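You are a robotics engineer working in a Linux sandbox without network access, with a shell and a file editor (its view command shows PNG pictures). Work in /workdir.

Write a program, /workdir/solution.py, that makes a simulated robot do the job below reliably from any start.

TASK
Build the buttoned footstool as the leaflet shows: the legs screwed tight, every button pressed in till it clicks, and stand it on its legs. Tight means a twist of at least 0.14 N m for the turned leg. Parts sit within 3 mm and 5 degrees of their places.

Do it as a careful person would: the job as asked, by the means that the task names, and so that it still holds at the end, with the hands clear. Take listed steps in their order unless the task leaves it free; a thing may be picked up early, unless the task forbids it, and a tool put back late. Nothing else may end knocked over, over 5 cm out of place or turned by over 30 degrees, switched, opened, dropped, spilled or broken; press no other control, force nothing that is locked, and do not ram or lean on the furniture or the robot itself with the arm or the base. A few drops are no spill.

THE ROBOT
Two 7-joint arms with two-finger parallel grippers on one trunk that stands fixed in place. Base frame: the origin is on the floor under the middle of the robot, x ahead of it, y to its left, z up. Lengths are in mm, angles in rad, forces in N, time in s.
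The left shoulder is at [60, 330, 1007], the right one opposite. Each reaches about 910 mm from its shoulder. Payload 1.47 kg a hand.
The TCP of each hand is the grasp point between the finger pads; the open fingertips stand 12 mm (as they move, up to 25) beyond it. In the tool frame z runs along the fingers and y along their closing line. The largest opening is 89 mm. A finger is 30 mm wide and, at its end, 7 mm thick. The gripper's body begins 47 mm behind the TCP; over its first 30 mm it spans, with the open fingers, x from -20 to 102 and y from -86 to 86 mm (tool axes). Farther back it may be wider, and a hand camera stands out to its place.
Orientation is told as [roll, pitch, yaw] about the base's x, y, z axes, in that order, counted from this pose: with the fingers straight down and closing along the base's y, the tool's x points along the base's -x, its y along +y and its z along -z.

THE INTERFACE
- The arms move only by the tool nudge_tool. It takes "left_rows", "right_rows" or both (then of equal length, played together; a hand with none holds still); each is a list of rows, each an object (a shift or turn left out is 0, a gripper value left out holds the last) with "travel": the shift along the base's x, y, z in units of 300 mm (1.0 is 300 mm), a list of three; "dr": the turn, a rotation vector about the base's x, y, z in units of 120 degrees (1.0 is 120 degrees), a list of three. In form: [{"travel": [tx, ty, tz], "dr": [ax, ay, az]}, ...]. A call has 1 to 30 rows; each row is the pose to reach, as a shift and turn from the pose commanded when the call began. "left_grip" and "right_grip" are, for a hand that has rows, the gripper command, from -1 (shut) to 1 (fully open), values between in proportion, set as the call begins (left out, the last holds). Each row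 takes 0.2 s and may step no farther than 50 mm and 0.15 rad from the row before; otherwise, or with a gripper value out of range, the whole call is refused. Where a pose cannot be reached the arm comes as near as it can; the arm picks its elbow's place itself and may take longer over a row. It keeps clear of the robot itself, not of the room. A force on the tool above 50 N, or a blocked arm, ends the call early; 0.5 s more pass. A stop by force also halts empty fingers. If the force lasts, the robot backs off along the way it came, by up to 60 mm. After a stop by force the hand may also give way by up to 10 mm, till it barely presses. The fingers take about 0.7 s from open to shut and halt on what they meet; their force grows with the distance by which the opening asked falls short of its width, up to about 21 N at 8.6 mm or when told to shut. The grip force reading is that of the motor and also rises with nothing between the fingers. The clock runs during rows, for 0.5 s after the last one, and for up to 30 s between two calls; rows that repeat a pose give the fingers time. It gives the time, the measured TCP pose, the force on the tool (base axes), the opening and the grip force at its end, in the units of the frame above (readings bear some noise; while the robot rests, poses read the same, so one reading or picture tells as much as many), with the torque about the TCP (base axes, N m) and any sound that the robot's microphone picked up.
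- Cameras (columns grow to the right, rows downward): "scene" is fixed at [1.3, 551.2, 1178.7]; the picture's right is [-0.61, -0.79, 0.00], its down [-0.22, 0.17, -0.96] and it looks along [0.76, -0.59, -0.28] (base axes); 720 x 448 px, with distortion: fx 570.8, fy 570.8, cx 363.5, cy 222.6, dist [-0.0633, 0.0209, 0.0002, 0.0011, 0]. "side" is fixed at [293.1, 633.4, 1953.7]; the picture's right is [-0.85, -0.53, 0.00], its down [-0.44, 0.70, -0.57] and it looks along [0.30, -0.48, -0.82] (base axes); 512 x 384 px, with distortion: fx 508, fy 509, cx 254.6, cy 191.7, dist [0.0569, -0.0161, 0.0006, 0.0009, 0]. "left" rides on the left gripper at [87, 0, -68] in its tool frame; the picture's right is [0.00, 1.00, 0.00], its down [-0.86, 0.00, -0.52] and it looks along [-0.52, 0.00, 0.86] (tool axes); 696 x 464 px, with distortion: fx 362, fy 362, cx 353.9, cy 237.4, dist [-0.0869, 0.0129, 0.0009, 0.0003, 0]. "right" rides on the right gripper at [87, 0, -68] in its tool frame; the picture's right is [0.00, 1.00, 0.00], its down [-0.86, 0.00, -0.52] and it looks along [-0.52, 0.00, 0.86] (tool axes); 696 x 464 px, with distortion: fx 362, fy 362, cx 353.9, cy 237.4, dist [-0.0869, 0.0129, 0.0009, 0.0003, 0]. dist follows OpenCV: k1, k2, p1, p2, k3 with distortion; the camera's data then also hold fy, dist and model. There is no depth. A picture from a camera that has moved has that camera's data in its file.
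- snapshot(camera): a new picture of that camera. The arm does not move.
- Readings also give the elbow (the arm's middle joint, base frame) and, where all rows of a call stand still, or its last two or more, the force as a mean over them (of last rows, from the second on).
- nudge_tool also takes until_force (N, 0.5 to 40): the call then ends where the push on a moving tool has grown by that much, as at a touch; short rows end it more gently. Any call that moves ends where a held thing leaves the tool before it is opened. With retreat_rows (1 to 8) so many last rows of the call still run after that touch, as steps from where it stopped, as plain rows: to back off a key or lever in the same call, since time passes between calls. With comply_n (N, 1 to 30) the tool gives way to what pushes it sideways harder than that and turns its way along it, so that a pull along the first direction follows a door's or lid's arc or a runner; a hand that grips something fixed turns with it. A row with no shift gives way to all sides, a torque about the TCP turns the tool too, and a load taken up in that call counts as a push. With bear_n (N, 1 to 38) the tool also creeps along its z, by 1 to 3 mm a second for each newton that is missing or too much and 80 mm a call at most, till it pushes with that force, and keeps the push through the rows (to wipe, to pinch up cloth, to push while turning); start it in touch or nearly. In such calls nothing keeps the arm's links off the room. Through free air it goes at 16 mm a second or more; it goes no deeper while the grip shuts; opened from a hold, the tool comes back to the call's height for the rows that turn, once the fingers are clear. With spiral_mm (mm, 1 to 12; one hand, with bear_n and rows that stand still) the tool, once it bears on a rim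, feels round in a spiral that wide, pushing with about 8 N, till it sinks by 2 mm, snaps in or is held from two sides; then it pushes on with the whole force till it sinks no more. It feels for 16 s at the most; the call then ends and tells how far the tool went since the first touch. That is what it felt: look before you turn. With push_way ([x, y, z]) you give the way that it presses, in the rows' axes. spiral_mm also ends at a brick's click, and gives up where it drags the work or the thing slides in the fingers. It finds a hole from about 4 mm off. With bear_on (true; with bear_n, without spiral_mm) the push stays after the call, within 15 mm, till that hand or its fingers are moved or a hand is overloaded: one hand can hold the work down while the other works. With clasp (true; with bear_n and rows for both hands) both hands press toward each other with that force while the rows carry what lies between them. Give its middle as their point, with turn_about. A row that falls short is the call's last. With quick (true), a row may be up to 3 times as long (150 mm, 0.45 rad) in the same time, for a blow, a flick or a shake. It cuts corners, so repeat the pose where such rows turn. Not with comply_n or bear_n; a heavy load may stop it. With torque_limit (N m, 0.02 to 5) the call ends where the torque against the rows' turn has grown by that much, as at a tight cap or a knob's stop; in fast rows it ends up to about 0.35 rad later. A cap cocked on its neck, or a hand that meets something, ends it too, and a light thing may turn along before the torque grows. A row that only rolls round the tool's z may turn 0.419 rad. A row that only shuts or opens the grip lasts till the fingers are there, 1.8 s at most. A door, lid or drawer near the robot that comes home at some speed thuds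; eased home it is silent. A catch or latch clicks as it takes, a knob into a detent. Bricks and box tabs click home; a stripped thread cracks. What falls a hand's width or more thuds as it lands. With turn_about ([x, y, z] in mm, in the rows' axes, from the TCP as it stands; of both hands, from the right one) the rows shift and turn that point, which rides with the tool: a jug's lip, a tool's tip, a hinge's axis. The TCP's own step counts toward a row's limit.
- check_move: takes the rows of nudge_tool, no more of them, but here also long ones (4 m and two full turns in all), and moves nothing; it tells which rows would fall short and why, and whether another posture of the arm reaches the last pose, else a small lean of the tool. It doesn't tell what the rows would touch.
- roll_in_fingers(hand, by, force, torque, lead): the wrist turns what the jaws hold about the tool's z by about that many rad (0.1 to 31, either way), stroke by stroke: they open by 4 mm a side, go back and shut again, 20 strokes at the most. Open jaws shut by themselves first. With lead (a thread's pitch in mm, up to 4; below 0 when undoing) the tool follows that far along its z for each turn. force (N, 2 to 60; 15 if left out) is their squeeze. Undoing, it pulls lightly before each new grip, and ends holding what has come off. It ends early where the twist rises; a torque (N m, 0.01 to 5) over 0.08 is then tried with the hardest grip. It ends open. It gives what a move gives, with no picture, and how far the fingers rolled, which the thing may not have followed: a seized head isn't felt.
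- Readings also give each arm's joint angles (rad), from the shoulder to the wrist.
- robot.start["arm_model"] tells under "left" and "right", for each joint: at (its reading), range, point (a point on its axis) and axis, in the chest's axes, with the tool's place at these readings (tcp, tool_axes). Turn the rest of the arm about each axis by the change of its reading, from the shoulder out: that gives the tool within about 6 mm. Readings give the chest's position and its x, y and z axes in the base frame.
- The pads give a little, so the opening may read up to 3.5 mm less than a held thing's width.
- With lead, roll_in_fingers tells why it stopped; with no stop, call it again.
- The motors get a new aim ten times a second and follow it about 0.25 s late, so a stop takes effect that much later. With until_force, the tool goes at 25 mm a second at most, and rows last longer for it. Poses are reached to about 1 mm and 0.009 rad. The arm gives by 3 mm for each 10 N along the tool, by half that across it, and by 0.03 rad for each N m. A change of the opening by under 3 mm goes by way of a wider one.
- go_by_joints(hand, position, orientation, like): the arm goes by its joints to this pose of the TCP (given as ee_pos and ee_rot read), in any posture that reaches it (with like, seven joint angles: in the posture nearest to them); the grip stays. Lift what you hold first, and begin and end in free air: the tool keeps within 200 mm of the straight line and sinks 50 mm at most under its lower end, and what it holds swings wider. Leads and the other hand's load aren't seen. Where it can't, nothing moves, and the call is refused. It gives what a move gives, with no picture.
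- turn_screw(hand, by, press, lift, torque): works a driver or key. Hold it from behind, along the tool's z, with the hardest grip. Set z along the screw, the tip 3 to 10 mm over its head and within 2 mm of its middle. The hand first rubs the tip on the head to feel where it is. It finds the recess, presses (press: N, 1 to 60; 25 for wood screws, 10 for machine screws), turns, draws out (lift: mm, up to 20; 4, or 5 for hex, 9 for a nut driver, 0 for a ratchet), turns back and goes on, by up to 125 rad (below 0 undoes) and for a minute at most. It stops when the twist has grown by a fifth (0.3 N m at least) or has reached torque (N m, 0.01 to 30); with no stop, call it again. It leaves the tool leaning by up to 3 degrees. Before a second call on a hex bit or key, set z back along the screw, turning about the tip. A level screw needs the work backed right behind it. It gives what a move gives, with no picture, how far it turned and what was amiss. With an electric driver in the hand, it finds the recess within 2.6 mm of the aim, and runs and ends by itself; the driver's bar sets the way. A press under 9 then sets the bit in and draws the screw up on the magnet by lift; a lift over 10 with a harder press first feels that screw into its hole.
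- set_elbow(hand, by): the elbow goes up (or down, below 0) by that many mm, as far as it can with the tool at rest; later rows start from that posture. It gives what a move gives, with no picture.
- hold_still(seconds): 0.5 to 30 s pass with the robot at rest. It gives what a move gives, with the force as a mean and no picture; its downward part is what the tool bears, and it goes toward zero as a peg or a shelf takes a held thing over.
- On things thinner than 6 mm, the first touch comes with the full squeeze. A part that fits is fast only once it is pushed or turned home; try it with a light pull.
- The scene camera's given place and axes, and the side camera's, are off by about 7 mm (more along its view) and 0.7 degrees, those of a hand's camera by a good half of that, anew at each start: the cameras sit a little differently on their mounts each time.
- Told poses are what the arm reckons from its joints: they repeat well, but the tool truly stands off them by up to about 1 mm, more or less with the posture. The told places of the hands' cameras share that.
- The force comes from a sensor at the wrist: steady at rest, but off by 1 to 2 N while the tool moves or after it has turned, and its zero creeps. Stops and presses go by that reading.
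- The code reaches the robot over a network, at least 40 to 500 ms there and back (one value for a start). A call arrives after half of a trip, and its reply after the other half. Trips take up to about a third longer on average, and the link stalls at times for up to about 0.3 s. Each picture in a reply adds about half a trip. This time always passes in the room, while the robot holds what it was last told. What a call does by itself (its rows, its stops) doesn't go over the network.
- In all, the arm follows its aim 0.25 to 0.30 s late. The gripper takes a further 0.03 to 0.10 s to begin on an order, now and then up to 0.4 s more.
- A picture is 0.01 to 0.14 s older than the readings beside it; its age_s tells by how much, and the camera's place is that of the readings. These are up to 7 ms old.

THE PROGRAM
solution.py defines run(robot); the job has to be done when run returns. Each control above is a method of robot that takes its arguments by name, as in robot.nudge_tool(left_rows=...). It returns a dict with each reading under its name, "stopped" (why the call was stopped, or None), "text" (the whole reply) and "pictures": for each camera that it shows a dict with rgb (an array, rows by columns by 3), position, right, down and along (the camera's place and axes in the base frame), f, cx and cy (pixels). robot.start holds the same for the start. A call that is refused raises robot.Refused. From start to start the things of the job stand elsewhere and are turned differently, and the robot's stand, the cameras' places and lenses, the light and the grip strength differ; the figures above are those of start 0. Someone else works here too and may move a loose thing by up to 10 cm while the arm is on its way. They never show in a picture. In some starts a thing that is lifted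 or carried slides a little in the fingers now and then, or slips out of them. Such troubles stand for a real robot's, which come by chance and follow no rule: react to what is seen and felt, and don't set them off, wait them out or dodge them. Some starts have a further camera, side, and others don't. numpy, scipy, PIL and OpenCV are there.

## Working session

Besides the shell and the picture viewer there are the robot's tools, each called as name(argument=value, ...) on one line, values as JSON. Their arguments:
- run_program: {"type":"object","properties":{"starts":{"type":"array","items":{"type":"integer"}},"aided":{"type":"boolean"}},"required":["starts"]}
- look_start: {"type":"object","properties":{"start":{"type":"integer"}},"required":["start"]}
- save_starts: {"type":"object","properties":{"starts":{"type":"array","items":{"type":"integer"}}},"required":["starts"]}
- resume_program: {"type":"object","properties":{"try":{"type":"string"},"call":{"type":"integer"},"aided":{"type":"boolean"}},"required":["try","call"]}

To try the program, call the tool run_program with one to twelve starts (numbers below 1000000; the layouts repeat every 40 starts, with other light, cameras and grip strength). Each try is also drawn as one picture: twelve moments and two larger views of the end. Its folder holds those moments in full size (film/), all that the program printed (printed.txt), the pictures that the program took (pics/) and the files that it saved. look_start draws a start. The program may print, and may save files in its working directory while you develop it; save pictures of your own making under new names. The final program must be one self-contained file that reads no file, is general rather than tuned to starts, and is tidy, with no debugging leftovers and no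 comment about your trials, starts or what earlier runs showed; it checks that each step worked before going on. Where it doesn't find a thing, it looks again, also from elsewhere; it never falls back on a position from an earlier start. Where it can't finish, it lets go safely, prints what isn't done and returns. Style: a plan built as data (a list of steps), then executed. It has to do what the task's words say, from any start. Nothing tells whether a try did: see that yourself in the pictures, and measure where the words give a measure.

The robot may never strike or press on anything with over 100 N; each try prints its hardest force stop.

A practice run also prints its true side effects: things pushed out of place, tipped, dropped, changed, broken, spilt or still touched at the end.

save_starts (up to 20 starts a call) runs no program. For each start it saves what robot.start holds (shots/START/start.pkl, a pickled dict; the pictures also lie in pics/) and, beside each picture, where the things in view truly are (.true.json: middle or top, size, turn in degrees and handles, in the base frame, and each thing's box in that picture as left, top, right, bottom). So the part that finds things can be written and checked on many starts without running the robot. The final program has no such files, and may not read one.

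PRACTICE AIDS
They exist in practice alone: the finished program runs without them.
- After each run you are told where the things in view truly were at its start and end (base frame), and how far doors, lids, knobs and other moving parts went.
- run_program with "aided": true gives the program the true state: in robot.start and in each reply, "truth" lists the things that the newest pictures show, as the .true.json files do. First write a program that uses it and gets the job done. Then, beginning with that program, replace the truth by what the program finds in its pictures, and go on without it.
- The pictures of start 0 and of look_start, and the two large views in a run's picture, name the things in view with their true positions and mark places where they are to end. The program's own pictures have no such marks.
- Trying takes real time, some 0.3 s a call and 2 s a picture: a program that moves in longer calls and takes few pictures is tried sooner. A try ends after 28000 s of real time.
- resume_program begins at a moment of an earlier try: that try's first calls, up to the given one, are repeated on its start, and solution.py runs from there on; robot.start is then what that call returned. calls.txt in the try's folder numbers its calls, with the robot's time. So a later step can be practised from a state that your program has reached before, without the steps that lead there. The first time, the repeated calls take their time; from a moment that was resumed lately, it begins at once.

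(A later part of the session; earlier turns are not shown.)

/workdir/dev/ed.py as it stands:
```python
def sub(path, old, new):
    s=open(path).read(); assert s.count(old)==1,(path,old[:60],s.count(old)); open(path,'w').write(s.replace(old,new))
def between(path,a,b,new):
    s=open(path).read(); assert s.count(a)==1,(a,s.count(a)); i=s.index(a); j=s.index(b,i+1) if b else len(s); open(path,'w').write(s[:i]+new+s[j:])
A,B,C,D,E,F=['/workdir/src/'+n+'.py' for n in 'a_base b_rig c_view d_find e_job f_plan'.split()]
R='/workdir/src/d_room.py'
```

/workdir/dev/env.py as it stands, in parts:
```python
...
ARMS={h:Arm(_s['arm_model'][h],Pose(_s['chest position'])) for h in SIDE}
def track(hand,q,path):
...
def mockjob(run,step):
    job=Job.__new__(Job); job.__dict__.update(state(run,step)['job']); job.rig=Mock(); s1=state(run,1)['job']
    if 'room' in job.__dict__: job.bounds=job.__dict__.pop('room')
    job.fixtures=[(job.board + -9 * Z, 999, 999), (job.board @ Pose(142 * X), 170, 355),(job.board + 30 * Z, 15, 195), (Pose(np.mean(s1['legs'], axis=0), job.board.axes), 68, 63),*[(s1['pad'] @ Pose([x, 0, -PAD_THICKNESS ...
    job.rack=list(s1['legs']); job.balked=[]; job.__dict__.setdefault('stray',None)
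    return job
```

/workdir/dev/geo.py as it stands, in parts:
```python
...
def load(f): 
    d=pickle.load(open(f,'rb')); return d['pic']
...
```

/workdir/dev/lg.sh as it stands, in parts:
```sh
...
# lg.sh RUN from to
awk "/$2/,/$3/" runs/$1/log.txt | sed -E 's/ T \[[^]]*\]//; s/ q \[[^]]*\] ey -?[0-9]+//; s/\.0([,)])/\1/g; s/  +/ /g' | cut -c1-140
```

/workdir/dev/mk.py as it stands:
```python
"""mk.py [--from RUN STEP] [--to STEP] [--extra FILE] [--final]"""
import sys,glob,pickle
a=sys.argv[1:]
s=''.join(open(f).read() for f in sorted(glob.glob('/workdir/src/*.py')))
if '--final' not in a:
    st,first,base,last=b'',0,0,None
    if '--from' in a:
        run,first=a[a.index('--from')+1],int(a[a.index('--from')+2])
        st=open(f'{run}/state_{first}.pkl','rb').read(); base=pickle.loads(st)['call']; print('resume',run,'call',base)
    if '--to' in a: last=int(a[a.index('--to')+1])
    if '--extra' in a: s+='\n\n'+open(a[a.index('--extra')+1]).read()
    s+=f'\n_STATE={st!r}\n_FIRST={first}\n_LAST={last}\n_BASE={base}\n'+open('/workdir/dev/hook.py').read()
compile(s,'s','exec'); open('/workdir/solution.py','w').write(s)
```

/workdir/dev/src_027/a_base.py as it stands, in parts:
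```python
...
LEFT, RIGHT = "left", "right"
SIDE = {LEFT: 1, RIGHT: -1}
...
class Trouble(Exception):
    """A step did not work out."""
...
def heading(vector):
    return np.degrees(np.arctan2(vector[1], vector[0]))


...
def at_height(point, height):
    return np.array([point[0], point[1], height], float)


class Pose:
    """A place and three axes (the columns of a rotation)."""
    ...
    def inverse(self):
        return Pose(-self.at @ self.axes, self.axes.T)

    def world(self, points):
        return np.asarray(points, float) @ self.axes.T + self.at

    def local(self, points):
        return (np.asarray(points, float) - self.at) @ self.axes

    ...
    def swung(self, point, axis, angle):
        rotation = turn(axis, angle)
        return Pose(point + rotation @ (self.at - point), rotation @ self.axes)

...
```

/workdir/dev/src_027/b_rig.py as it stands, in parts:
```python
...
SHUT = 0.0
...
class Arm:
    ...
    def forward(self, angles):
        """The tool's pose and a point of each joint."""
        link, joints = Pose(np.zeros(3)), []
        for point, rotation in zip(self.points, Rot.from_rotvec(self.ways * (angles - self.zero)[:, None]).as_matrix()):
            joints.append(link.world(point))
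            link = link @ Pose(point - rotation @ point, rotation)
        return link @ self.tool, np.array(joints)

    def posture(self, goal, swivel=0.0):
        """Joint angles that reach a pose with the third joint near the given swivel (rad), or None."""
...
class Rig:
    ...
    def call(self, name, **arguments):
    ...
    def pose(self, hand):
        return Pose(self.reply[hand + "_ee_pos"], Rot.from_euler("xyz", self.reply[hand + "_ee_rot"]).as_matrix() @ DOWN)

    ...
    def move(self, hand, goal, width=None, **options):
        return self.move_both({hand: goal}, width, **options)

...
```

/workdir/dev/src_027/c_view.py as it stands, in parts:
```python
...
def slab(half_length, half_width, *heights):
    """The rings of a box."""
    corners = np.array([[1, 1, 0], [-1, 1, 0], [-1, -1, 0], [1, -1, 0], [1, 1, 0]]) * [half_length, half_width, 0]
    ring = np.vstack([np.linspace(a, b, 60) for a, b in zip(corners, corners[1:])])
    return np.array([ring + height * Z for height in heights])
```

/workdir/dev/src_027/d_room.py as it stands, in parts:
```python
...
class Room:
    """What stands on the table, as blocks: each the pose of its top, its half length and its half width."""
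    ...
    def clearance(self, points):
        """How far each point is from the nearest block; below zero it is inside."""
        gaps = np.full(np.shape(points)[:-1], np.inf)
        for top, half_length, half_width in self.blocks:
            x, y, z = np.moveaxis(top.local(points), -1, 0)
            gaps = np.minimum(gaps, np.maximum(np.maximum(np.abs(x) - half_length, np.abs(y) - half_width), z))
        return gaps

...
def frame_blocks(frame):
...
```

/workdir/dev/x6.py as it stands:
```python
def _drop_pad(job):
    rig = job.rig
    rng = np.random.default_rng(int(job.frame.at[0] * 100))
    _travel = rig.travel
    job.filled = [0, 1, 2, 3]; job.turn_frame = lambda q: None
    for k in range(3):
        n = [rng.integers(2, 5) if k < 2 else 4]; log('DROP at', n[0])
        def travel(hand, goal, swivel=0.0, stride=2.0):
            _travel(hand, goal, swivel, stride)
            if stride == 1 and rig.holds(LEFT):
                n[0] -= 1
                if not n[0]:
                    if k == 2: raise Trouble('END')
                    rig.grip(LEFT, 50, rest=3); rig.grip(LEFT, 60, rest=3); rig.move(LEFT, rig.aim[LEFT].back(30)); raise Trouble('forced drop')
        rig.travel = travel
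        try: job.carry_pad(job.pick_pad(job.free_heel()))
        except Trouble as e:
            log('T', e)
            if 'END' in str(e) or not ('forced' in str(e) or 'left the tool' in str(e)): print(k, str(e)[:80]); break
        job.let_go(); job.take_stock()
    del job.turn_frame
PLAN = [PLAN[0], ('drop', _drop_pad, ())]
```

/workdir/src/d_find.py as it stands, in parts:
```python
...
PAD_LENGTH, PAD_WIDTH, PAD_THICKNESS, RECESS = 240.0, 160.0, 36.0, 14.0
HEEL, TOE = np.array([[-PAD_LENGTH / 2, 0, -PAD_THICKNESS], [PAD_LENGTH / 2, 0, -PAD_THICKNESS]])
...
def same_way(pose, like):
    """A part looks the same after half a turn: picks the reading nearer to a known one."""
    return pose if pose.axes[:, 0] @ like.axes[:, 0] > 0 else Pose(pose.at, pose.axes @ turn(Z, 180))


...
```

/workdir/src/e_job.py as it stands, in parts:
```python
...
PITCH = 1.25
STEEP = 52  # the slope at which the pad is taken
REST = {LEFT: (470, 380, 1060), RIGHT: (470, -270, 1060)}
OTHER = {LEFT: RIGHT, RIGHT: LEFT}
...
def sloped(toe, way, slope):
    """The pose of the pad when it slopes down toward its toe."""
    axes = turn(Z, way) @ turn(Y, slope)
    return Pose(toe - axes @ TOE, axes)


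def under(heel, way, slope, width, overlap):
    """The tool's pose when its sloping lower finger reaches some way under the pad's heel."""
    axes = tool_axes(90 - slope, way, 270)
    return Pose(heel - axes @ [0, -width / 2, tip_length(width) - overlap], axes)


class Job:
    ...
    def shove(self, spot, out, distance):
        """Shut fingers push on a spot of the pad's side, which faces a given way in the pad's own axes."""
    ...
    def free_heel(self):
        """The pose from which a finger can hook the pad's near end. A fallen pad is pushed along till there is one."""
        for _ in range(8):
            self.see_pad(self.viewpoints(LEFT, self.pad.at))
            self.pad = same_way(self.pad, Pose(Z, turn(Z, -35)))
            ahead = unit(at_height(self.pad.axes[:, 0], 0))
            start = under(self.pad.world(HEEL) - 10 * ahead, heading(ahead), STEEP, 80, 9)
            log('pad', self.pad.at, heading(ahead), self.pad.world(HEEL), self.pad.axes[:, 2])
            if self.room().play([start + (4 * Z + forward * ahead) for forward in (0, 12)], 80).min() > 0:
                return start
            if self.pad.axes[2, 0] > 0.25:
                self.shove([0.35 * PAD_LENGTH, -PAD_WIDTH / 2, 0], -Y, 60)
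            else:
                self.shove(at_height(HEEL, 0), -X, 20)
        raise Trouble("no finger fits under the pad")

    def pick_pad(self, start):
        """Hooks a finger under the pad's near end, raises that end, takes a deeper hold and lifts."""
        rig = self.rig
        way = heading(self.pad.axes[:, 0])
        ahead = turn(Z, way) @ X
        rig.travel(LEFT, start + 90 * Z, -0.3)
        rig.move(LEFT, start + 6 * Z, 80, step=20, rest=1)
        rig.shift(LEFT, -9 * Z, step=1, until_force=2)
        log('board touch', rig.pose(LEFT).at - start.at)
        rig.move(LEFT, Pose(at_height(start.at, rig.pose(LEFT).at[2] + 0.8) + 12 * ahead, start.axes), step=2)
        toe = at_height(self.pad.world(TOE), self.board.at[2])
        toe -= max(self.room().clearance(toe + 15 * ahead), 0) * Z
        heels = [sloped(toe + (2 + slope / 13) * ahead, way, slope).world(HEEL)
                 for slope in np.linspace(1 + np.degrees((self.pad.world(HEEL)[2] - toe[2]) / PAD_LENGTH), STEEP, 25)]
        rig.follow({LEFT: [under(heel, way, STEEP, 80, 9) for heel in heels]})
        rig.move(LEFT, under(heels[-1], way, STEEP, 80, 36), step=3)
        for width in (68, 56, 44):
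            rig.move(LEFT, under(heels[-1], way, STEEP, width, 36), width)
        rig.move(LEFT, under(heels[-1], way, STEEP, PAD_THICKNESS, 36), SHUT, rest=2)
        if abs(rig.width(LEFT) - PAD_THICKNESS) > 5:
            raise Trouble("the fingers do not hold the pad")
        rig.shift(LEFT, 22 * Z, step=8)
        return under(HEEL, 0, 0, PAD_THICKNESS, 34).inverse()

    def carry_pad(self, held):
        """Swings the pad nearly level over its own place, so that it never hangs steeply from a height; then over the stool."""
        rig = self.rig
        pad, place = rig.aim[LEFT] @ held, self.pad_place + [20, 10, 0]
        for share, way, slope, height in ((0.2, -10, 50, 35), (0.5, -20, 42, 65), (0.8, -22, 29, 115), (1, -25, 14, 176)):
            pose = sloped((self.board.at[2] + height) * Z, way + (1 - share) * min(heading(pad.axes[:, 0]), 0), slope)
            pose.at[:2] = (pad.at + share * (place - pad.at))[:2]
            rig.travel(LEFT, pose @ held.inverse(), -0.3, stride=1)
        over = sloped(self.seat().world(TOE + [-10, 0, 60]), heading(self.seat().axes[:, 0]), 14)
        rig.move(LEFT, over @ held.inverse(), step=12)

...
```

```bash
cd /workdir && cat > dev/x7.py <<'EOF'
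def _raise(job):
    rig = job.rig; rig.aim = {h: rig.pose(h) for h in SIDE}
    job.filled = [0, 1, 2, 3]; job.pad = job.pad + [-50, 60, 0]
    _follow = rig.follow
    def follow(paths, widths=None, **o):
        p = paths.get(LEFT)
        if p and len(p) == 25:
            for i in range(0, 25, 3):
                _follow({LEFT: p[i:i + 3]}); rig.call('snapshot', camera='scene')
            return False
        return _follow(paths, widths, **o)
    rig.follow = follow
    try: job.pick_pad(job.free_heel())
    except Trouble as e: print(e)
PLAN = [PLAN[0], ('drop', _raise, ())]
EOF
python3 dev/mk.py --extra dev/x7.py --from runs/029_start42 1
```

```text
resume runs/029_start42 call 29
```

resume_program(try="029_start42", call=77, aided=true)

```text
start 42: the program ran to its end; ended at 174 s after 29 calls; force stops 0; side effects: none; picture: runs/030_start42/film.png
truly, at the start (base frame, mm): footstool frame middle [723.0, -15.0, 789.0], turned -89.0 degrees; stool pad middle [729.0, 245.0, 799.0], turned 1.0 degrees; turned leg middle [648.0, -302.0, 824.0], turned -89.0 degrees; turned leg middle [647.0, -227.0, 824.0], turned -89.0 degrees; turned leg middle [733.0, -300.0, 824.0], turned -89.0 degrees; turned leg middle [732.0, -225.0, 824.0], turned -89.0 degrees; covered button middle [559.0, 149.0, 794.0], turned -89.0 degrees; covered button middle [560.0, 93.0, 794.0], turned -89.0 degrees; covered button middle [561.0, 37.0, 794.0], turned -89.0 degrees; covered button middle [561.0, -19.0, 794.0], turned -89.0 degrees; covered button middle [562.0, -75.0, 794.0], turned -89.0 degrees; covered button middle [563.0, -131.0, 794.0], turned -89.0 degrees; covered button middle [564.0, -187.0, 794.0], turned -89.0 degrees; grey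 job board middle [703.0, -16.0, 779.0], turned -89.0 degrees
truly, at the end (base frame, mm): footstool frame middle [723.0, -15.0, 789.0], turned -89.0 degrees; stool pad middle [744.0, 277.0, 799.0], turned -19.0 degrees; turned leg middle [648.0, -302.0, 824.0], turned -89.0 degrees; turned leg middle [647.0, -227.0, 824.0], turned -89.0 degrees; turned leg middle [733.0, -300.0, 824.0], turned -89.0 degrees; turned leg middle [732.0, -225.0, 824.0], turned -89.0 degrees; covered button middle [559.0, 149.0, 794.0], turned -89.0 degrees; covered button middle [560.0, 93.0, 794.0], turned -89.0 degrees; covered button middle [561.0, 37.0, 794.0], turned -89.0 degrees; covered button middle [562.0, -19.0, 794.0], turned -89.0 degrees; covered button middle [562.0, -75.0, 794.0], turned -89.0 degrees; covered button middle [563.0, -131.0, 794.0], turned -89.0 degrees; covered button middle [564.0, -187.0, 794.0], turned -89.0 degrees; grey job board middle [703.0, -16.0, 779.0], turned -89.0 degrees
the fingers do not hold the pad
The footstool is built and stands on its legs.
```

```bash
cd /workdir && grep -E 'TRUE stool pad|nudge' runs/030_start42/log.txt | cut -c1-90 | head -24; python3 - <<'EOF'
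import glob,pickle,cv2,numpy as np
ims=[]
for f in sorted(glob.glob('/workdir/runs/030_start42/v*.pkl')):
    d=pickle.load(open(f,'rb'))
    if d['cam']=='scene': ims.append(np.asarray(d['pic']['rgb'])[120:448,150:560,::-1])
cv2.imwrite('/workdir/my/raise.png',np.vstack([np.hstack(ims[i:i+3]) for i in (0,3,6)]))
EOF
```

```text
33 nudge L t 147.8 [585.5, 348.6, 807.6] F [0.6, -0.1, -0.3] T [-0.01, 0.05, -0.02] w 79.7
34 nudge L t 150.1 [585.4, 348.7, 801.3] F [-0.6, -0.1, 0.5] T [0.02, -0.07, 0.05] w 79.7 
35 nudge L t 152.1 [595.8, 342.2, 802.5] F [-0.8, 0.2, 0.9] T [0.01, -0.02, 0.0] w 79.7 g 
36 nudge L t 153.4 [596.9, 341.6, 821.7] F [-0.4, 0.2, -0.8] T [0.0, 0.0, 0.01] w 79.7 g 0
      TRUE stool pad (686.0, 304.0, 804.0) -24.0 2 [780.0, 828.0]
38 nudge L t 155.1 [601.5, 339.9, 848.2] F [-0.3, 0.1, -1.2] T [-0.04, -0.07, 0.0] w 79.7 
      TRUE stool pad (691.0, 301.0, 817.0) -24.0 9 [781.0, 853.0]
40 nudge L t 156.7 [608.2, 336.8, 873.6] F [0.1, -0.4, -0.2] T [0.05, 0.03, 0.03] w 79.7 g
      TRUE stool pad (697.0, 299.0, 829.0) -24.0 15 [781.0, 877.0]
42 nudge L t 158.3 [617.8, 332.6, 898.0] F [-1.1, 0.2, -0.3] T [0.02, -0.05, 0.03] w 79.7 
      TRUE stool pad (705.0, 295.0, 840.0) -24.0 21 [781.0, 900.0]
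44 nudge L t 160.0 [629.0, 327.2, 920.6] F [-0.2, 0.3, -0.7] T [0.0, 0.01, -0.01] w 79.7 g
      TRUE stool pad (714.0, 291.0, 851.0) -24.0 26 [781.0, 921.0]
46 nudge L t 161.6 [642.4, 320.6, 942.5] F [-0.3, 0.4, -0.3] T [0.0, 0.01, -0.01] w 79.7 g
      TRUE stool pad (724.0, 286.0, 861.0) -24.0 32 [781.0, 940.0]
48 nudge L t 163.2 [658.6, 313.7, 962.3] F [-0.8, 0.7, 0.0] T [-0.03, -0.01, 0.0] w 79.7 g
      TRUE stool pad (735.0, 281.0, 869.0) -25.0 38 [780.0, 959.0]
50 nudge L t 164.9 [677.0, 305.4, 980.5] F [-0.1, 0.2, -0.2] T [-0.02, 0.03, -0.01] w 79.7
      TRUE stool pad (750.0, 278.0, 875.0) -24.0 45 [769.0, 982.0]
52 nudge L t 166.2 [682.7, 302.6, 985.9] F [-0.3, 0.2, -0.2] T [0.02, 0.0, 0.0] w 79.7 g 0
      TRUE stool pad (754.0, 276.0, 878.0) -24.0 47 [769.0, 986.0]
54 nudge L t 169.2 [698.0, 295.7, 964.6] F [0.2, 0.5, 0.1] T [-0.05, 0.02, -0.05] w 79.7 g
55 nudge L t 170.1 [691.7, 298.4, 963.7] F [-0.2, 0.0, 0.4] T [0.02, 0.01, 0.0] w 67.5 g 0
56 nudge L t 171.6 [686.3, 300.7, 961.6] F [0.1, -0.3, 0.4] T [0.06, 0.04, 0.03] w 55.6 g 
```

View /workdir/my/raise.png

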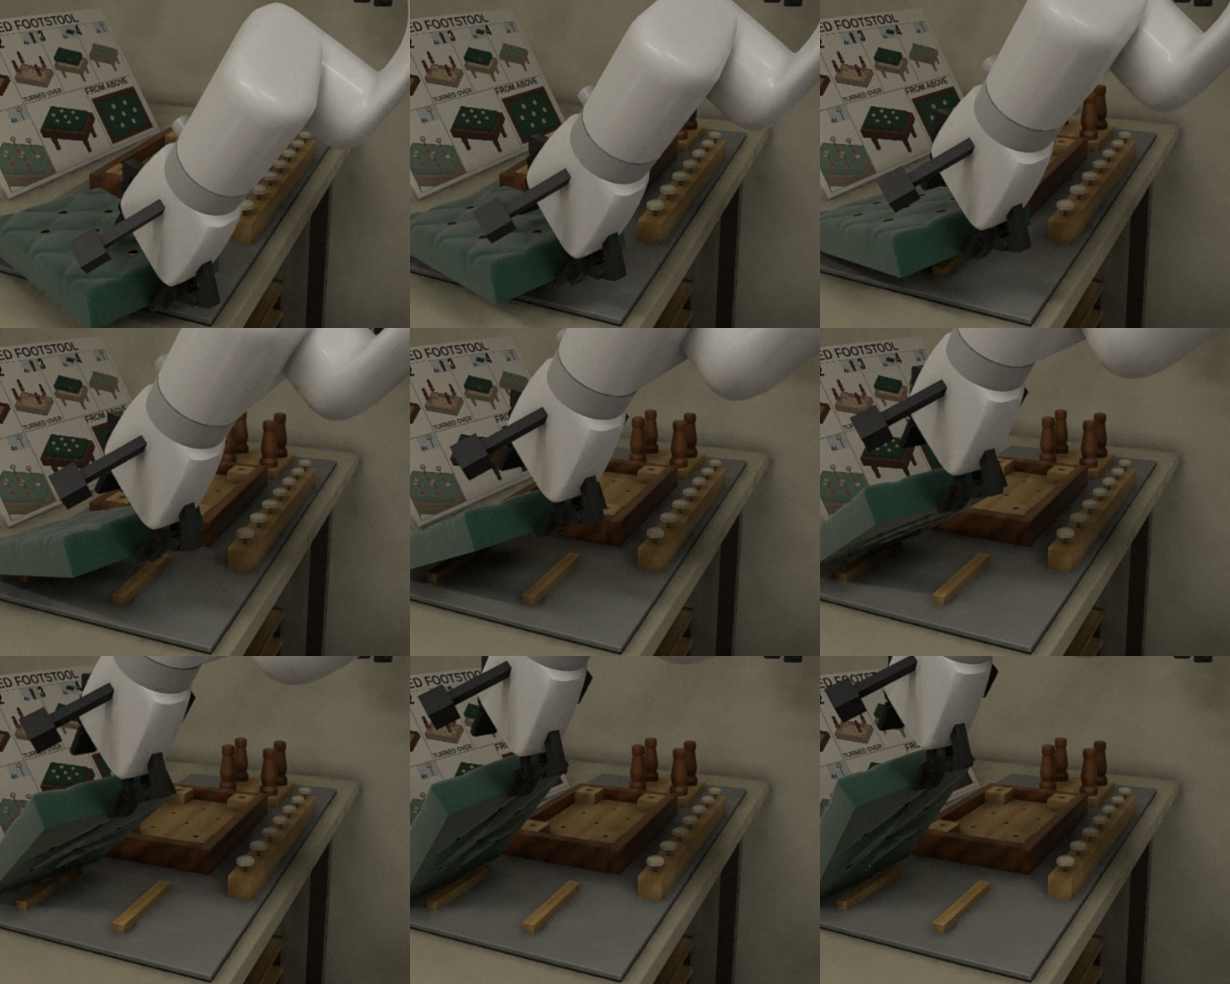

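```bash
cd /workdir && python3 - <<'EOF'
import sys; sys.path.insert(0,'dev')
from ed import *
sub(E,"STEEP = 52  # the slope at which the pad is taken\n","HOOK = 52  # the slope of the finger that goes under the pad\nSTEEP = 60  # the pad's slope at which that finger can slide deeper without pushing the toe away\n")
sub(E,"heading(ahead), STEEP, 80, 9)","heading(ahead), HOOK, 80, 9)")
between(E,"            if self.pad.axes[2, 0] > 0.25:","        raise Trouble(\"no finger fits",'''            aside = self.pad.local(self.pad_place)[1]
            if self.pad.axes[2, 0] > 0.25:
                self.shove([0.35 * PAD_LENGTH, -PAD_WIDTH / 2, 0], -Y, 60)
            elif aside < -30:
                self.shove(PAD_WIDTH / 2 * Y, Y, -aside)
            else:
                self.shove(at_height(HEEL, 0), -X, 20)
''')
between(E,"        heels = [sloped(toe + (2 + slope / 13)","        if abs(rig.width(LEFT) - PAD_THICKNESS) > 5",'''        slopes = np.linspace(1 + np.degrees((self.pad.world(HEEL)[2] - toe[2]) / PAD_LENGTH), STEEP, 29)
        heels = [sloped(toe + (2 + slope / 12) * ahead, way, slope).world(HEEL) for slope in slopes]
        rig.follow({LEFT: [under(heel, way, max(slope, HOOK), 80, 9) for heel, slope in zip(heels, slopes)]})
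        rig.move(LEFT, under(heels[-1], way, STEEP, 80, 35), step=3)
        for width in (68, 56, 44):
            rig.move(LEFT, under(heels[-1], way, STEEP, width, 35), width)
        rig.move(LEFT, under(heels[-1], way, STEEP, PAD_THICKNESS, 35), SHUT, rest=2)
''')
between(E,"        pad, place = rig.aim[LEFT] @ held","        over = sloped(",'''        pad = rig.aim[LEFT] @ held
        heel, way = pad.world(HEEL), min(heading(pad.axes[:, 0]), 0)
        place = self.pad_place + [-55, 30 - 1.3 * way, 0]
        for share, veer, slope, height in ((0.3, -10, 52, 30), (0.6, -18, 42, 60), (0.9, -19, 29, 112), (1, -22, 14, 176)):
            pose = sloped((self.board.at[2] + height) * Z, veer + (1 - share) * way, slope)
            pose += at_height(heel + share * (place - heel) - pose.world(HEEL), 0)
            rig.travel(LEFT, pose @ held.inverse(), -0.3, stride=1)
''')
sub(E,"[-55, 30 - 1.3 * way, 0]","[-55, 32, 0]")
sub(E,"""        heel, way = pad.world(HEEL), min(heading(pad.axes[:, 0]), 0)
        place = self.pad_place + [-55, 32, 0]
""","""        heel, place, way = pad.world(HEEL), self.pad_place + [-55, 32, 0], min(heading(pad.axes[:, 0]), 0)
""")
EOF
cat > dev/t21.py <<'EOF'
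exec(open('/workdir/dev/env.py').read())
held=under(HEEL,0,0,PAD_THICKNESS,34).inverse(); A=ARMS[LEFT]
for run in ('027_start43','027_start44','027_start50'):
  for dx,dy,dw in ((0,0,0),(-60,0,-17),(-30,0,20),(30,20,-30),(0,40,-50),(-30,50,-85)):
    job=mockjob(run,12); job.pad_place=job.pad.at; p=same_way(job.pad,Pose(Z)); p=p.swung(p.at,Z,dw)+[dx,dy,0]; way=heading(p.axes[:,0])
    start=sloped(at_height(p.world(TOE+6*X),769+22),way,STEEP); job.rig.aim[LEFT]=start@held.inverse()
    qs=[A.posture(job.rig.aim[LEFT],-0.2)]; path=[]
    def tr(h,g,sw,stride): qs.append(A.posture(g,sw)); job.rig.aim[h]=g
    job.rig.travel=tr; job.rig.follow=lambda p,w=None,**k: path.extend(p[LEFT])
    job.carry_pad(held)
    if any(q is None for q in qs): print(run,dx,dw,'NONE',[q is None for q in qs]); continue
    out=track(LEFT,qs[-1],path); Q=np.array([o[0] for o in out])
    pads=[A.forward(q)[0]@held for q in between(qs,6)+list(Q)]
    room=Room(frame_blocks(job.frame)); pts=[p.world(slab(120,80,-36,0)) for p in pads]
    print(run[-2:],dw,'q5',np.array(qs)[:,4].round(1),'q6',np.array(qs)[:,5].round(2),'clear',round(min(room.clearance(x).min() for x in pts)),'low',min(int(x[...,2].min()-769) for x in pts),'far',int(max(x[...,0].max() for x in pts)-job.pad.at[0]),'minq6',Q[:,5].min().round(2),'q3',Q[-1,2].round(1))
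EOF
python3 dev/t21.py; python3 dev/mk.py --extra dev/x6.py
```

```text
43 0 q5 [0.  0.4 1.1 1.9 2.4] q6 [0.65 0.36 0.23 0.23 0.55] clear 31 low 21 far 198 minq6 0.59 q3 -0.2
43 -17 q5 [0.3 0.6 1.2 1.9 2.4] q6 [0.57 0.4  0.31 0.26 0.55] clear 18 low 22 far 198 minq6 0.59 q3 -0.2
43 20 q5 [-0.3  0.4  1.1  1.9  2.4] q6 [0.71 0.33 0.21 0.23 0.55] clear 32 low 12 far 198 minq6 0.59 q3 -0.2
43 -30 q5 [0.5 0.8 1.1 1.9 2.4] q6 [0.84 0.63 0.46 0.3  0.55] clear 25 low 23 far 206 minq6 0.59 q3 -0.2
43 -50 q5 [0.6 0.9 1.2 1.8 2.4] q6 [1.01 0.82 0.61 0.34 0.55] clear 1 low 23 far 198 minq6 0.59 q3 -0.2
43 -85 q5 [0.7 0.9 1.1 1.8 2.4] q6 [1.44 1.19 0.87 0.41 0.55] clear -23 low 23 far 198 minq6 0.59 q3 -0.2
44 0 q5 [0.1 0.5 1.1 1.8 2.3] q6 [0.63 0.39 0.29 0.32 0.62] clear 35 low 21 far 198 minq6 0.66 q3 -0.2
44 -17 q5 [0.3 0.7 1.2 1.8 2.3] q6 [0.58 0.45 0.39 0.35 0.62] clear 20 low 22 far 198 minq6 0.66 q3 -0.2
44 20 q5 [-0.2  0.5  1.1  1.9  2.3] q6 [0.66 0.35 0.28 0.32 0.62] clear 36 low 13 far 198 minq6 0.66 q3 -0.2
44 -30 q5 [0.5 0.8 1.2 1.8 2.3] q6 [0.87 0.68 0.54 0.38 0.62] clear 27 low 23 far 206 minq6 0.66 q3 -0.2
44 -50 q5 [0.6 0.9 1.2 1.7 2.3] q6 [1.06 0.88 0.69 0.43 0.62] clear 3 low 23 far 198 minq6 0.66 q3 -0.2
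44 -85 q5 [0.7 0.9 1.1 1.7 2.3] q6 [1.51 1.26 0.95 0.5  0.62] clear -20 low 23 far 198 minq6 0.66 q3 -0.2
50 0 q5 [0.1 0.5 1.1 1.9 2.4] q6 [0.68 0.42 0.28 0.27 0.56] clear 39 low 21 far 198 minq6 0.6 q3 -0.2
50 -17 q5 [0.3 0.7 1.1 1.8 2.4] q6 [0.62 0.46 0.37 0.3  0.56] clear 20 low 22 far 198 minq6 0.6 q3 -0.2
50 20 q5 [-0.2  0.4  1.1  1.9  2.4] q6 [0.7  0.36 0.25 0.26 0.56] clear 38 low 14 far 198 minq6 0.6 q3 -0.2
50 -30 q5 [0.5 0.8 1.1 1.8 2.4] q6 [0.93 0.7  0.52 0.33 0.56] clear 29 low 23 far 205 minq6 0.6 q3 -0.2
50 -50 q5 [0.6 0.9 1.1 1.8 2.4] q6 [1.11 0.89 0.67 0.37 0.56] clear 4 low 23 far 198 minq6 0.6 q3 -0.2
50 -85 q5 [0.7 0.9 1.1 1.7 2.4] q6 [1.58 1.27 0.93 0.45 0.56] clear -18 low 23 far 198 minq6 0.6 q3 -0.2
```

run_program(starts=[40,42,43,47,51,52], aided=true)

```text
start 40: the program ran to its end; ended at 265 s after 137 calls; force stops 0; side effects: none; picture: runs/031_start40/film.png
truly, at the start (base frame, mm): footstool frame middle [742.0, 25.0, 789.0], turned -91.0 degrees; stool pad middle [755.0, 285.0, 799.0], turned -1.0 degrees; turned leg middle [658.0, -259.0, 824.0], turned -91.0 degrees; turned leg middle [659.0, -184.0, 824.0], turned -91.0 degrees; turned leg middle [743.0, -260.0, 824.0], turned -91.0 degrees; turned leg middle [744.0, -185.0, 824.0], turned -91.0 degrees; covered button middle [582.0, 194.0, 794.0], turned -91.0 degrees; covered button middle [581.0, 138.0, 794.0], turned -91.0 degrees; covered button middle [581.0, 82.0, 794.0], turned -91.0 degrees; covered button middle [580.0, 26.0, 794.0], turned -91.0 degrees; covered button middle [579.0, -30.0, 794.0], turned -91.0 degrees; covered button middle [578.0, -86.0, 794.0], turned -91.0 degrees; covered button middle [578.0, -142.0, 794.0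], turned -91.0 degrees; grey job board middle [722.0, 25.0, 779.0], turned -91.0 degrees
truly, at the end (base frame, mm): footstool frame middle [742.0, 25.0, 789.0], turned -91.0 degrees; stool pad middle [769.0, 288.0, 799.0], turned -21.0 degrees; turned leg middle [658.0, -259.0, 824.0], turned -91.0 degrees; turned leg middle [659.0, -184.0, 824.0], turned -91.0 degrees; turned leg middle [743.0, -260.0, 824.0], turned -91.0 degrees; turned leg middle [744.0, -185.0, 824.0], turned -91.0 degrees; covered button middle [583.0, 194.0, 794.0], turned -91.0 degrees; covered button middle [582.0, 138.0, 794.0], turned -91.0 degrees; covered button middle [581.0, 82.0, 794.0], turned -91.0 degrees; covered button middle [580.0, 26.0, 794.0], turned -91.0 degrees; covered button middle [580.0, -30.0, 794.0], turned -91.0 degrees; covered button middle [579.0, -86.0, 794.0], turned -91.0 degrees; covered button middle [578.0, -142.0, 794.0], turned -91.0 degrees; grey job board middle [722.0, 25.0, 779.0], turned -91.0 degrees; leaflet middle [1063.0, 150.0, 893.0], turned -81.0 degrees
truly, parts that move: iron heat dial turns from 0 (shut) to 270 (open) degrees: 0 at the start, 0 to 0 on the way, 0 at the end
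2 the fingers do not hold the pad
The footstool is built and stands on its legs.

start 42: the program ran to its end; ended at 268 s after 146 calls; force stops 0; side effects: fs pad is still touched; picture: runs/031_start42/film.png
truly, at the start (base frame, mm): footstool frame middle [723.0, -15.0, 789.0], turned -89.0 degrees; stool pad middle [729.0, 245.0, 799.0], turned 1.0 degrees; turned leg middle [648.0, -302.0, 824.0], turned -89.0 degrees; turned leg middle [647.0, -227.0, 824.0], turned -89.0 degrees; turned leg middle [733.0, -300.0, 824.0], turned -89.0 degrees; turned leg middle [732.0, -225.0, 824.0], turned -89.0 degrees; covered button middle [559.0, 149.0, 794.0], turned -89.0 degrees; covered button middle [560.0, 93.0, 794.0], turned -89.0 degrees; covered button middle [561.0, 37.0, 794.0], turned -89.0 degrees; covered button middle [561.0, -19.0, 794.0], turned -89.0 degrees; covered button middle [562.0, -75.0, 794.0], turned -89.0 degrees; covered button middle [563.0, -131.0, 794.0], turned -89.0 degrees; covered button middle [564.0, -187.0, 794.0], turned -89.0 degrees; grey job board middle [703.0, -16.0, 779.0], turned -89.0 degrees
truly, at the end (base frame, mm): footstool frame middle [723.0, -16.0, 789.0], turned -89.0 degrees; stool pad middle [786.0, 231.0, 992.0], turned -22.0 degrees; turned leg middle [648.0, -302.0, 824.0], turned -89.0 degrees; turned leg middle [647.0, -227.0, 824.0], turned -89.0 degrees; turned leg middle [733.0, -300.0, 824.0], turned -89.0 degrees; turned leg middle [732.0, -225.0, 824.0], turned -89.0 degrees; covered button middle [559.0, 149.0, 794.0], turned -89.0 degrees; covered button middle [560.0, 93.0, 794.0], turned -89.0 degrees; covered button middle [561.0, 37.0, 794.0], turned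 -89.0 degrees; covered button middle [562.0, -19.0, 794.0], turned -89.0 degrees; covered button middle [563.0, -75.0, 794.0], turned -89.0 degrees; covered button middle [563.0, -131.0, 794.0], turned -89.0 degrees; covered button middle [565.0, -187.0, 794.0], turned -89.0 degrees; grey job board middle [703.0, -16.0, 779.0], turned -89.0 degrees
2 END
The footstool is built and stands on its legs.

start 43: the program ran to its end; ended at 252 s after 142 calls; force stops 0; side effects: fs pad is still touched; picture: runs/031_start43/film.png
truly, at the start (base frame, mm): footstool frame middle [737.0, -19.0, 789.0], turned -90.0 degrees; stool pad middle [746.0, 242.0, 799.0], turned 0.0 degrees; turned leg middle [659.0, -304.0, 824.0], turned -90.0 degrees; turned leg middle [659.0, -229.0, 824.0], turned -90.0 degrees; turned leg middle [744.0, -303.0, 824.0], turned -90.0 degrees; turned leg middle [744.0, -228.0, 824.0], turned -90.0 degrees; covered button middle [575.0, 148.0, 794.0], turned -90.0 degrees; covered button middle [575.0, 92.0, 794.0], turned -90.0 degrees; covered button middle [575.0, 36.0, 794.0], turned -90.0 degrees; covered button middle [576.0, -20.0, 794.0], turned -90.0 degrees; covered button middle [576.0, -76.0, 794.0], turned -90.0 degrees; covered button middle [576.0, -132.0, 794.0], turned -90.0 degrees; covered button middle [577.0, -188.0, 794.0], turned -90.0 degrees; grey job board middle [717.0, -19.0, 779.0], turned -90.0 degrees
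truly, at the end (base frame, mm): footstool frame middle [737.0, -19.0, 789.0], turned -90.0 degrees; stool pad middle [805.0, 228.0, 993.0], turned -21.0 degrees; turned leg middle [659.0, -304.0, 824.0], turned -90.0 degrees; turned leg middle [659.0, -229.0, 824.0], turned -90.0 degrees; turned leg middle [744.0, -304.0, 824.0], turned -90.0 degrees; turned leg middle [744.0, -229.0, 824.0], turned -90.0 degrees; covered button middle [575.0, 148.0, 794.0], turned -90.0 degrees; covered button middle [576.0, 92.0, 794.0], turned -90.0 degrees; covered button middle [576.0, 36.0, 794.0], turned -90.0 degrees; covered button middle [576.0, -20.0, 794.0], turned -90.0 degrees; covered button middle [577.0, -76.0, 794.0], turned -90.0 degrees; covered button middle [577.0, -132.0, 794.0], turned -90.0 degrees; covered button middle [577.0, -188.0, 794.0], turned -90.0 degrees; grey job board middle [717.0, -19.0, 779.0], turned -90.0 degrees
2 END
The footstool is built and stands on its legs.

start 47: the program ran to its end; ended at 276 s after 141 calls; force stops 0; side effects: fs pad is still touched; picture: runs/031_start47/film.png
truly, at the start (base frame, mm): footstool frame middle [736.0, 17.0, 789.0], turned -91.0 degrees; stool pad middle [753.0, 276.0, 799.0], turned -1.0 degrees; turned leg middle [649.0, -266.0, 824.0], turned -91.0 degrees; turned leg middle [651.0, -191.0, 824.0], turned -91.0 degrees; turned leg middle [734.0, -268.0, 824.0], turned -91.0 degrees; turned leg middle [736.0, -193.0, 824.0], turned -91.0 degrees; covered button middle [579.0, 188.0, 794.0], turned -91.0 degrees; covered button middle [577.0, 132.0, 794.0], turned -91.0 degrees; covered button middle [576.0, 76.0, 794.0], turned -91.0 degrees; covered button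 middle [574.0, 20.0, 794.0], turned -91.0 degrees; covered button middle [573.0, -36.0, 794.0], turned -91.0 degrees; covered button middle [572.0, -92.0, 794.0], turned -91.0 degrees; covered button middle [570.0, -148.0, 794.0], turned -91.0 degrees
truly, at the end (base frame, mm): footstool frame middle [736.0, 17.0, 789.0], turned -91.0 degrees; stool pad middle [810.0, 263.0, 992.0], turned -23.0 degrees; turned leg middle [649.0, -266.0, 824.0], turned -91.0 degrees; turned leg middle [651.0, -191.0, 824.0], turned -91.0 degrees; turned leg middle [734.0, -268.0, 824.0], turned -91.0 degrees; turned leg middle [736.0, -193.0, 824.0], turned -91.0 degrees; covered button middle [579.0, 188.0, 794.0], turned -92.0 degrees; covered button middle [578.0, 132.0, 794.0], turned -92.0 degrees; covered button middle [576.0, 76.0, 794.0], turned -92.0 degrees; covered button middle [575.0, 20.0, 794.0], turned -92.0 degrees; covered button middle [574.0, -36.0, 794.0], turned -92.0 degrees; covered button middle [572.0, -92.0, 794.0], turned -92.0 degrees; covered button middle [571.0, -148.0, 794.0], turned -92.0 degrees; grey job board middle [716.0, 17.0, 779.0], turned -91.0 degrees
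2 END
The footstool is built and stands on its legs.

start 51: the program ran to its end; ended at 268 s after 143 calls; force stops 0; side effects: fs pad is still touched; picture: runs/031_start51/film.png
truly, at the start (base frame, mm): footstool frame middle [731.0, 10.0, 789.0], turned -92.0 degrees; stool pad middle [751.0, 270.0, 799.0], turned -2.0 degrees; turned leg middle [640.0, -271.0, 824.0], turned -92.0 degrees; turned leg middle [643.0, -196.0, 824.0], turned -92.0 degrees; turned leg middle [725.0, -275.0, 824.0], turned -92.0 degrees; turned leg middle [728.0, -200.0, 824.0], turned -92.0 degrees; covered button middle [576.0, 184.0, 794.0], turned -92.0 degrees; covered button middle [574.0, 128.0, 794.0], turned -92.0 degrees; covered button middle [572.0, 72.0, 794.0], turned -92.0 degrees; covered button middle [570.0, 16.0, 794.0], turned -92.0 degrees; covered button middle [568.0, -40.0, 794.0], turned -92.0 degrees; covered button middle [565.0, -96.0, 794.0], turned -92.0 degrees; covered button middle [563.0, -152.0, 794.0], turned -92.0 degrees; grey job board middle [711.0, 11.0, 779.0], turned -92.0 degrees
truly, at the end (base frame, mm): footstool frame middle [731.0, 10.0, 789.0], turned -92.0 degrees; stool pad middle [809.0, 256.0, 992.0], turned -22.0 degrees; turned leg middle [640.0, -271.0, 824.0], turned -92.0 degrees; turned leg middle [643.0, -196.0, 824.0], turned -92.0 degrees; turned leg middle [725.0, -275.0, 824.0], turned -92.0 degrees; turned leg middle [728.0, -200.0, 824.0], turned -92.0 degrees; covered button middle [577.0, 184.0, 794.0], turned -92.0 degrees; covered button middle [574.0, 128.0, 794.0], turned -92.0 degrees; covered button middle [572.0, 72.0, 794.0], turned -92.0 degrees; covered button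 middle [570.0, 16.0, 794.0], turned -92.0 degrees; covered button middle [568.0, -40.0, 794.0], turned -92.0 degrees; covered button middle [566.0, -96.0, 794.0], turned -92.0 degrees; covered button middle [564.0, -152.0, 794.0], turned -92.0 degrees; grey job board middle [711.0, 11.0, 779.0], turned -92.0 degrees; leaflet middle [1035.0, 64.0, 893.0], turned -84.0 degrees
2 END
The footstool is built and stands on its legs.

start 52: the program ran to its end; ended at 172 s after 88 calls; force stops 0; side effects: none; picture: runs/031_start52/film.png
truly, at the start (base frame, mm): footstool frame middle [730.0, 35.0, 789.0], turned -91.0 degrees; stool pad middle [746.0, 295.0, 799.0], turned -1.0 degrees; turned leg middle [643.0, -247.0, 824.0], turned -91.0 degrees; turned leg middle [645.0, -172.0, 824.0], turned -91.0 degrees; turned leg middle [728.0, -250.0, 824.0], turned -91.0 degrees; turned leg middle [730.0, -175.0, 824.0], turned -91.0 degrees; covered button middle [572.0, 207.0, 794.0], turned -91.0 degrees; covered button middle [571.0, 151.0, 794.0], turned -91.0 degrees; covered button middle [570.0, 95.0, 794.0], turned -91.0 degrees; covered button middle [568.0, 39.0, 794.0], turned -91.0 degrees; covered button middle [567.0, -17.0, 794.0], turned -91.0 degrees; covered button middle [565.0, -73.0, 794.0], turned -91.0 degrees; covered button middle [564.0, -129.0, 794.0], turned -91.0 degrees; grey job board middle [710.0, 36.0, 779.0], turned -91.0 degrees
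truly, at the end (base frame, mm): footstool frame middle [730.0, 35.0, 789.0], turned -91.0 degrees; stool pad middle [785.0, 272.0, 799.0], turned -2.0 degrees; turned leg middle [643.0, -247.0, 824.0], turned -91.0 degrees; turned leg middle [645.0, -172.0, 824.0], turned -91.0 degrees; turned leg middle [728.0, -250.0, 824.0], turned -91.0 degrees; turned leg middle [730.0, -175.0, 824.0], turned -91.0 degrees; covered button middle [572.0, 207.0, 794.0], turned -91.0 degrees; covered button middle [571.0, 151.0, 794.0], turned -91.0 degrees; covered button middle [570.0, 95.0, 794.0], turned -91.0 degrees; covered button middle [568.0, 39.0, 794.0], turned -91.0 degrees; covered button middle [567.0, -17.0, 794.0], turned -91.0 degrees; covered button middle [565.0, -73.0, 794.0], turned -91.0 degrees; covered button middle [564.0, -129.0, 794.0], turned -91.0 degrees; grey job board middle [710.0, 36.0, 779.0], turned -91.0 degrees; leaflet middle [1026.0, -14.0, 893.0], turned -91.0 degrees
1 the fingers do not hold the pad
The footstool is built and stands on its legs.
```

```bash
cd /workdir; for s in 40 42 43 47 51 52; do echo s$s $(grep -E 'DROP at|TRUE stool pad|# T |# push' runs/031_start$s/log.txt | sed -E 's/ +/ /g; s/\.0//g; s/TRUE stool pad//; s/# T forced drop//; s/#//' | cut -c1-110); done;  awk '/DROP at/{n++} n==2' runs/031_start52/log.txt | cut -c1-120 | tail -11;  awk '/DROP at/{n++} n==3' runs/031_start40/log.txt | cut -c1-120 | tail -8
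```

```text
s40 DROP at 3 (776, 272, 799) -9 0 [781, 817] DROP at 4 (720, 312, 799) -25 0 [781, 817] DROP at 4 T the fingers do not hold the pad
s42 DROP at 4 (719, 231, 799) -7 0 [781, 817] DROP at 4 (711, 240, 799) -4 0 [781, 817] DROP at 4 T END
s43 DROP at 4 (741, 248, 799) -9 0 [781, 817] DROP at 2 (737, 242, 799) -12 0 [781, 817] DROP at 4 T END
s47 DROP at 3 (734, 274, 799) -4 0 [781, 817] DROP at 3 (746, 277, 799) -14 0 [781, 817] DROP at 4 T END
s51 DROP at 2 (741, 278, 799) -17 0 [781, 817] DROP at 4 (734, 259, 799) -5 0 [781, 817] DROP at 4 T END
s52 DROP at 3 (762, 272, 799) -2 0 [781, 817] DROP at 2 T the fingers do not hold the pad
81 nudge L t 154.8 [659.8, 276.2, 809.4] F [-0.3, 0.0, 0.4] T [0.0, 0.01, 0.0] w 80.5 g 0.3 q [0.1, 0.5, 0.1, 2.2, 0.4, 
      ! stopped in row 9 (left hand): touch
   # board touch [-0.14  0.55 -0.31]
82 nudge L t 157.0 [671.6, 275.0, 810.2] F [-0.6, -0.2, -0.1] T [0.0, 0.03, -0.01] w 80.5 g 0.2 q [0.1, 0.5, 0.0, 2.2, 0
83 nudge L t 163.7 [800.5, 270.5, 992.6] F [-0.4, -0.3, 0.4] T [0.04, -0.02, 0.02] w 80.5 g 0.1 q [0.4, 0.6, -0.4, 1.3, 
84 nudge L t 166.3 [813.9, 269.9, 970.1] F [-0.4, -0.3, 0.2] T [0.05, -0.04, 0.03] w 80.5 g 0.1 q [0.4, 0.7, -0.4, 1.3, 
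85 nudge L t 167.8 [806.4, 270.1, 969.9] F [-0.4, -0.4, 0.3] T [0.06, -0.03, 0.03] w 68.3 g 0.1 q [0.4, 0.7, -0.4, 1.3, 
86 nudge L t 169.4 [800.2, 270.4, 969.4] F [-0.3, -0.3, 0.3] T [0.05, -0.01, 0.03] w 56.4 g 0.0 q [0.4, 0.6, -0.4, 1.4, 
87 nudge L t 170.9 [793.8, 269.8, 967.7] F [-0.3, -0.3, 0.4] T [0.05, -0.01, 0.02] w 44.3 g 0.1 q [0.4, 0.6, -0.4, 1.4, 
88 nudge L t 172.3 [790.4, 270.5, 966.6] F [-0.5, -0.3, 0.2] T [0.05, -0.04, 0.03] w 0.0 g 22.1 q [0.4, 0.6, -0.4, 1.5, 
   # T the fingers do not hold the pad
131 nudge L t 251.0 [637.3, 350.1, 810.2] F [-0.6, 0.2, -0.3] T [0.02, 0.01, 0.02] w 80.0 g 0.7 q [0.2, 0.4, -0.2, 2.1, 
132 nudge L t 257.6 [754.4, 295.7, 1001.4] F [0.1, 0.2, -0.3] T [-0.03, -0.01, -0.02] w 80.0 g 0.0 q [0.3, 0.5, -0.4, 1.
133 nudge L t 260.2 [765.9, 290.4, 978.9] F [0.4, -0.1, -0.1] T [0.01, 0.03, 0.0] w 80.0 g 0.0 q [0.3, 0.5, -0.4, 1.5, 0
134 nudge L t 261.2 [759.6, 292.9, 979.0] F [0.0, -0.3, -0.3] T [0.02, -0.03, 0.03] w 68.0 g 0.0 q [0.3, 0.5, -0.4, 1.5,
135 nudge L t 262.2 [753.7, 295.4, 978.1] F [0.2, -0.4, -0.5] T [0.04, -0.01, 0.02] w 56.0 g 0.0 q [0.3, 0.5, -0.4, 1.6,
136 nudge L t 263.8 [748.0, 297.8, 977.0] F [0.3, 0.0, -0.2] T [0.01, 0.0, -0.01] w 43.9 g 0.1 q [0.3, 0.5, -0.4, 1.6, 0
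137 nudge L t 265.2 [745.0, 300.2, 975.7] F [0.3, 0.0, -0.2] T [0.0, 0.02, 0.0] w 0.0 g 15.2 q [0.3, 0.5, -0.4, 1.6, 0.6
   # T the fingers do not hold the pad
```

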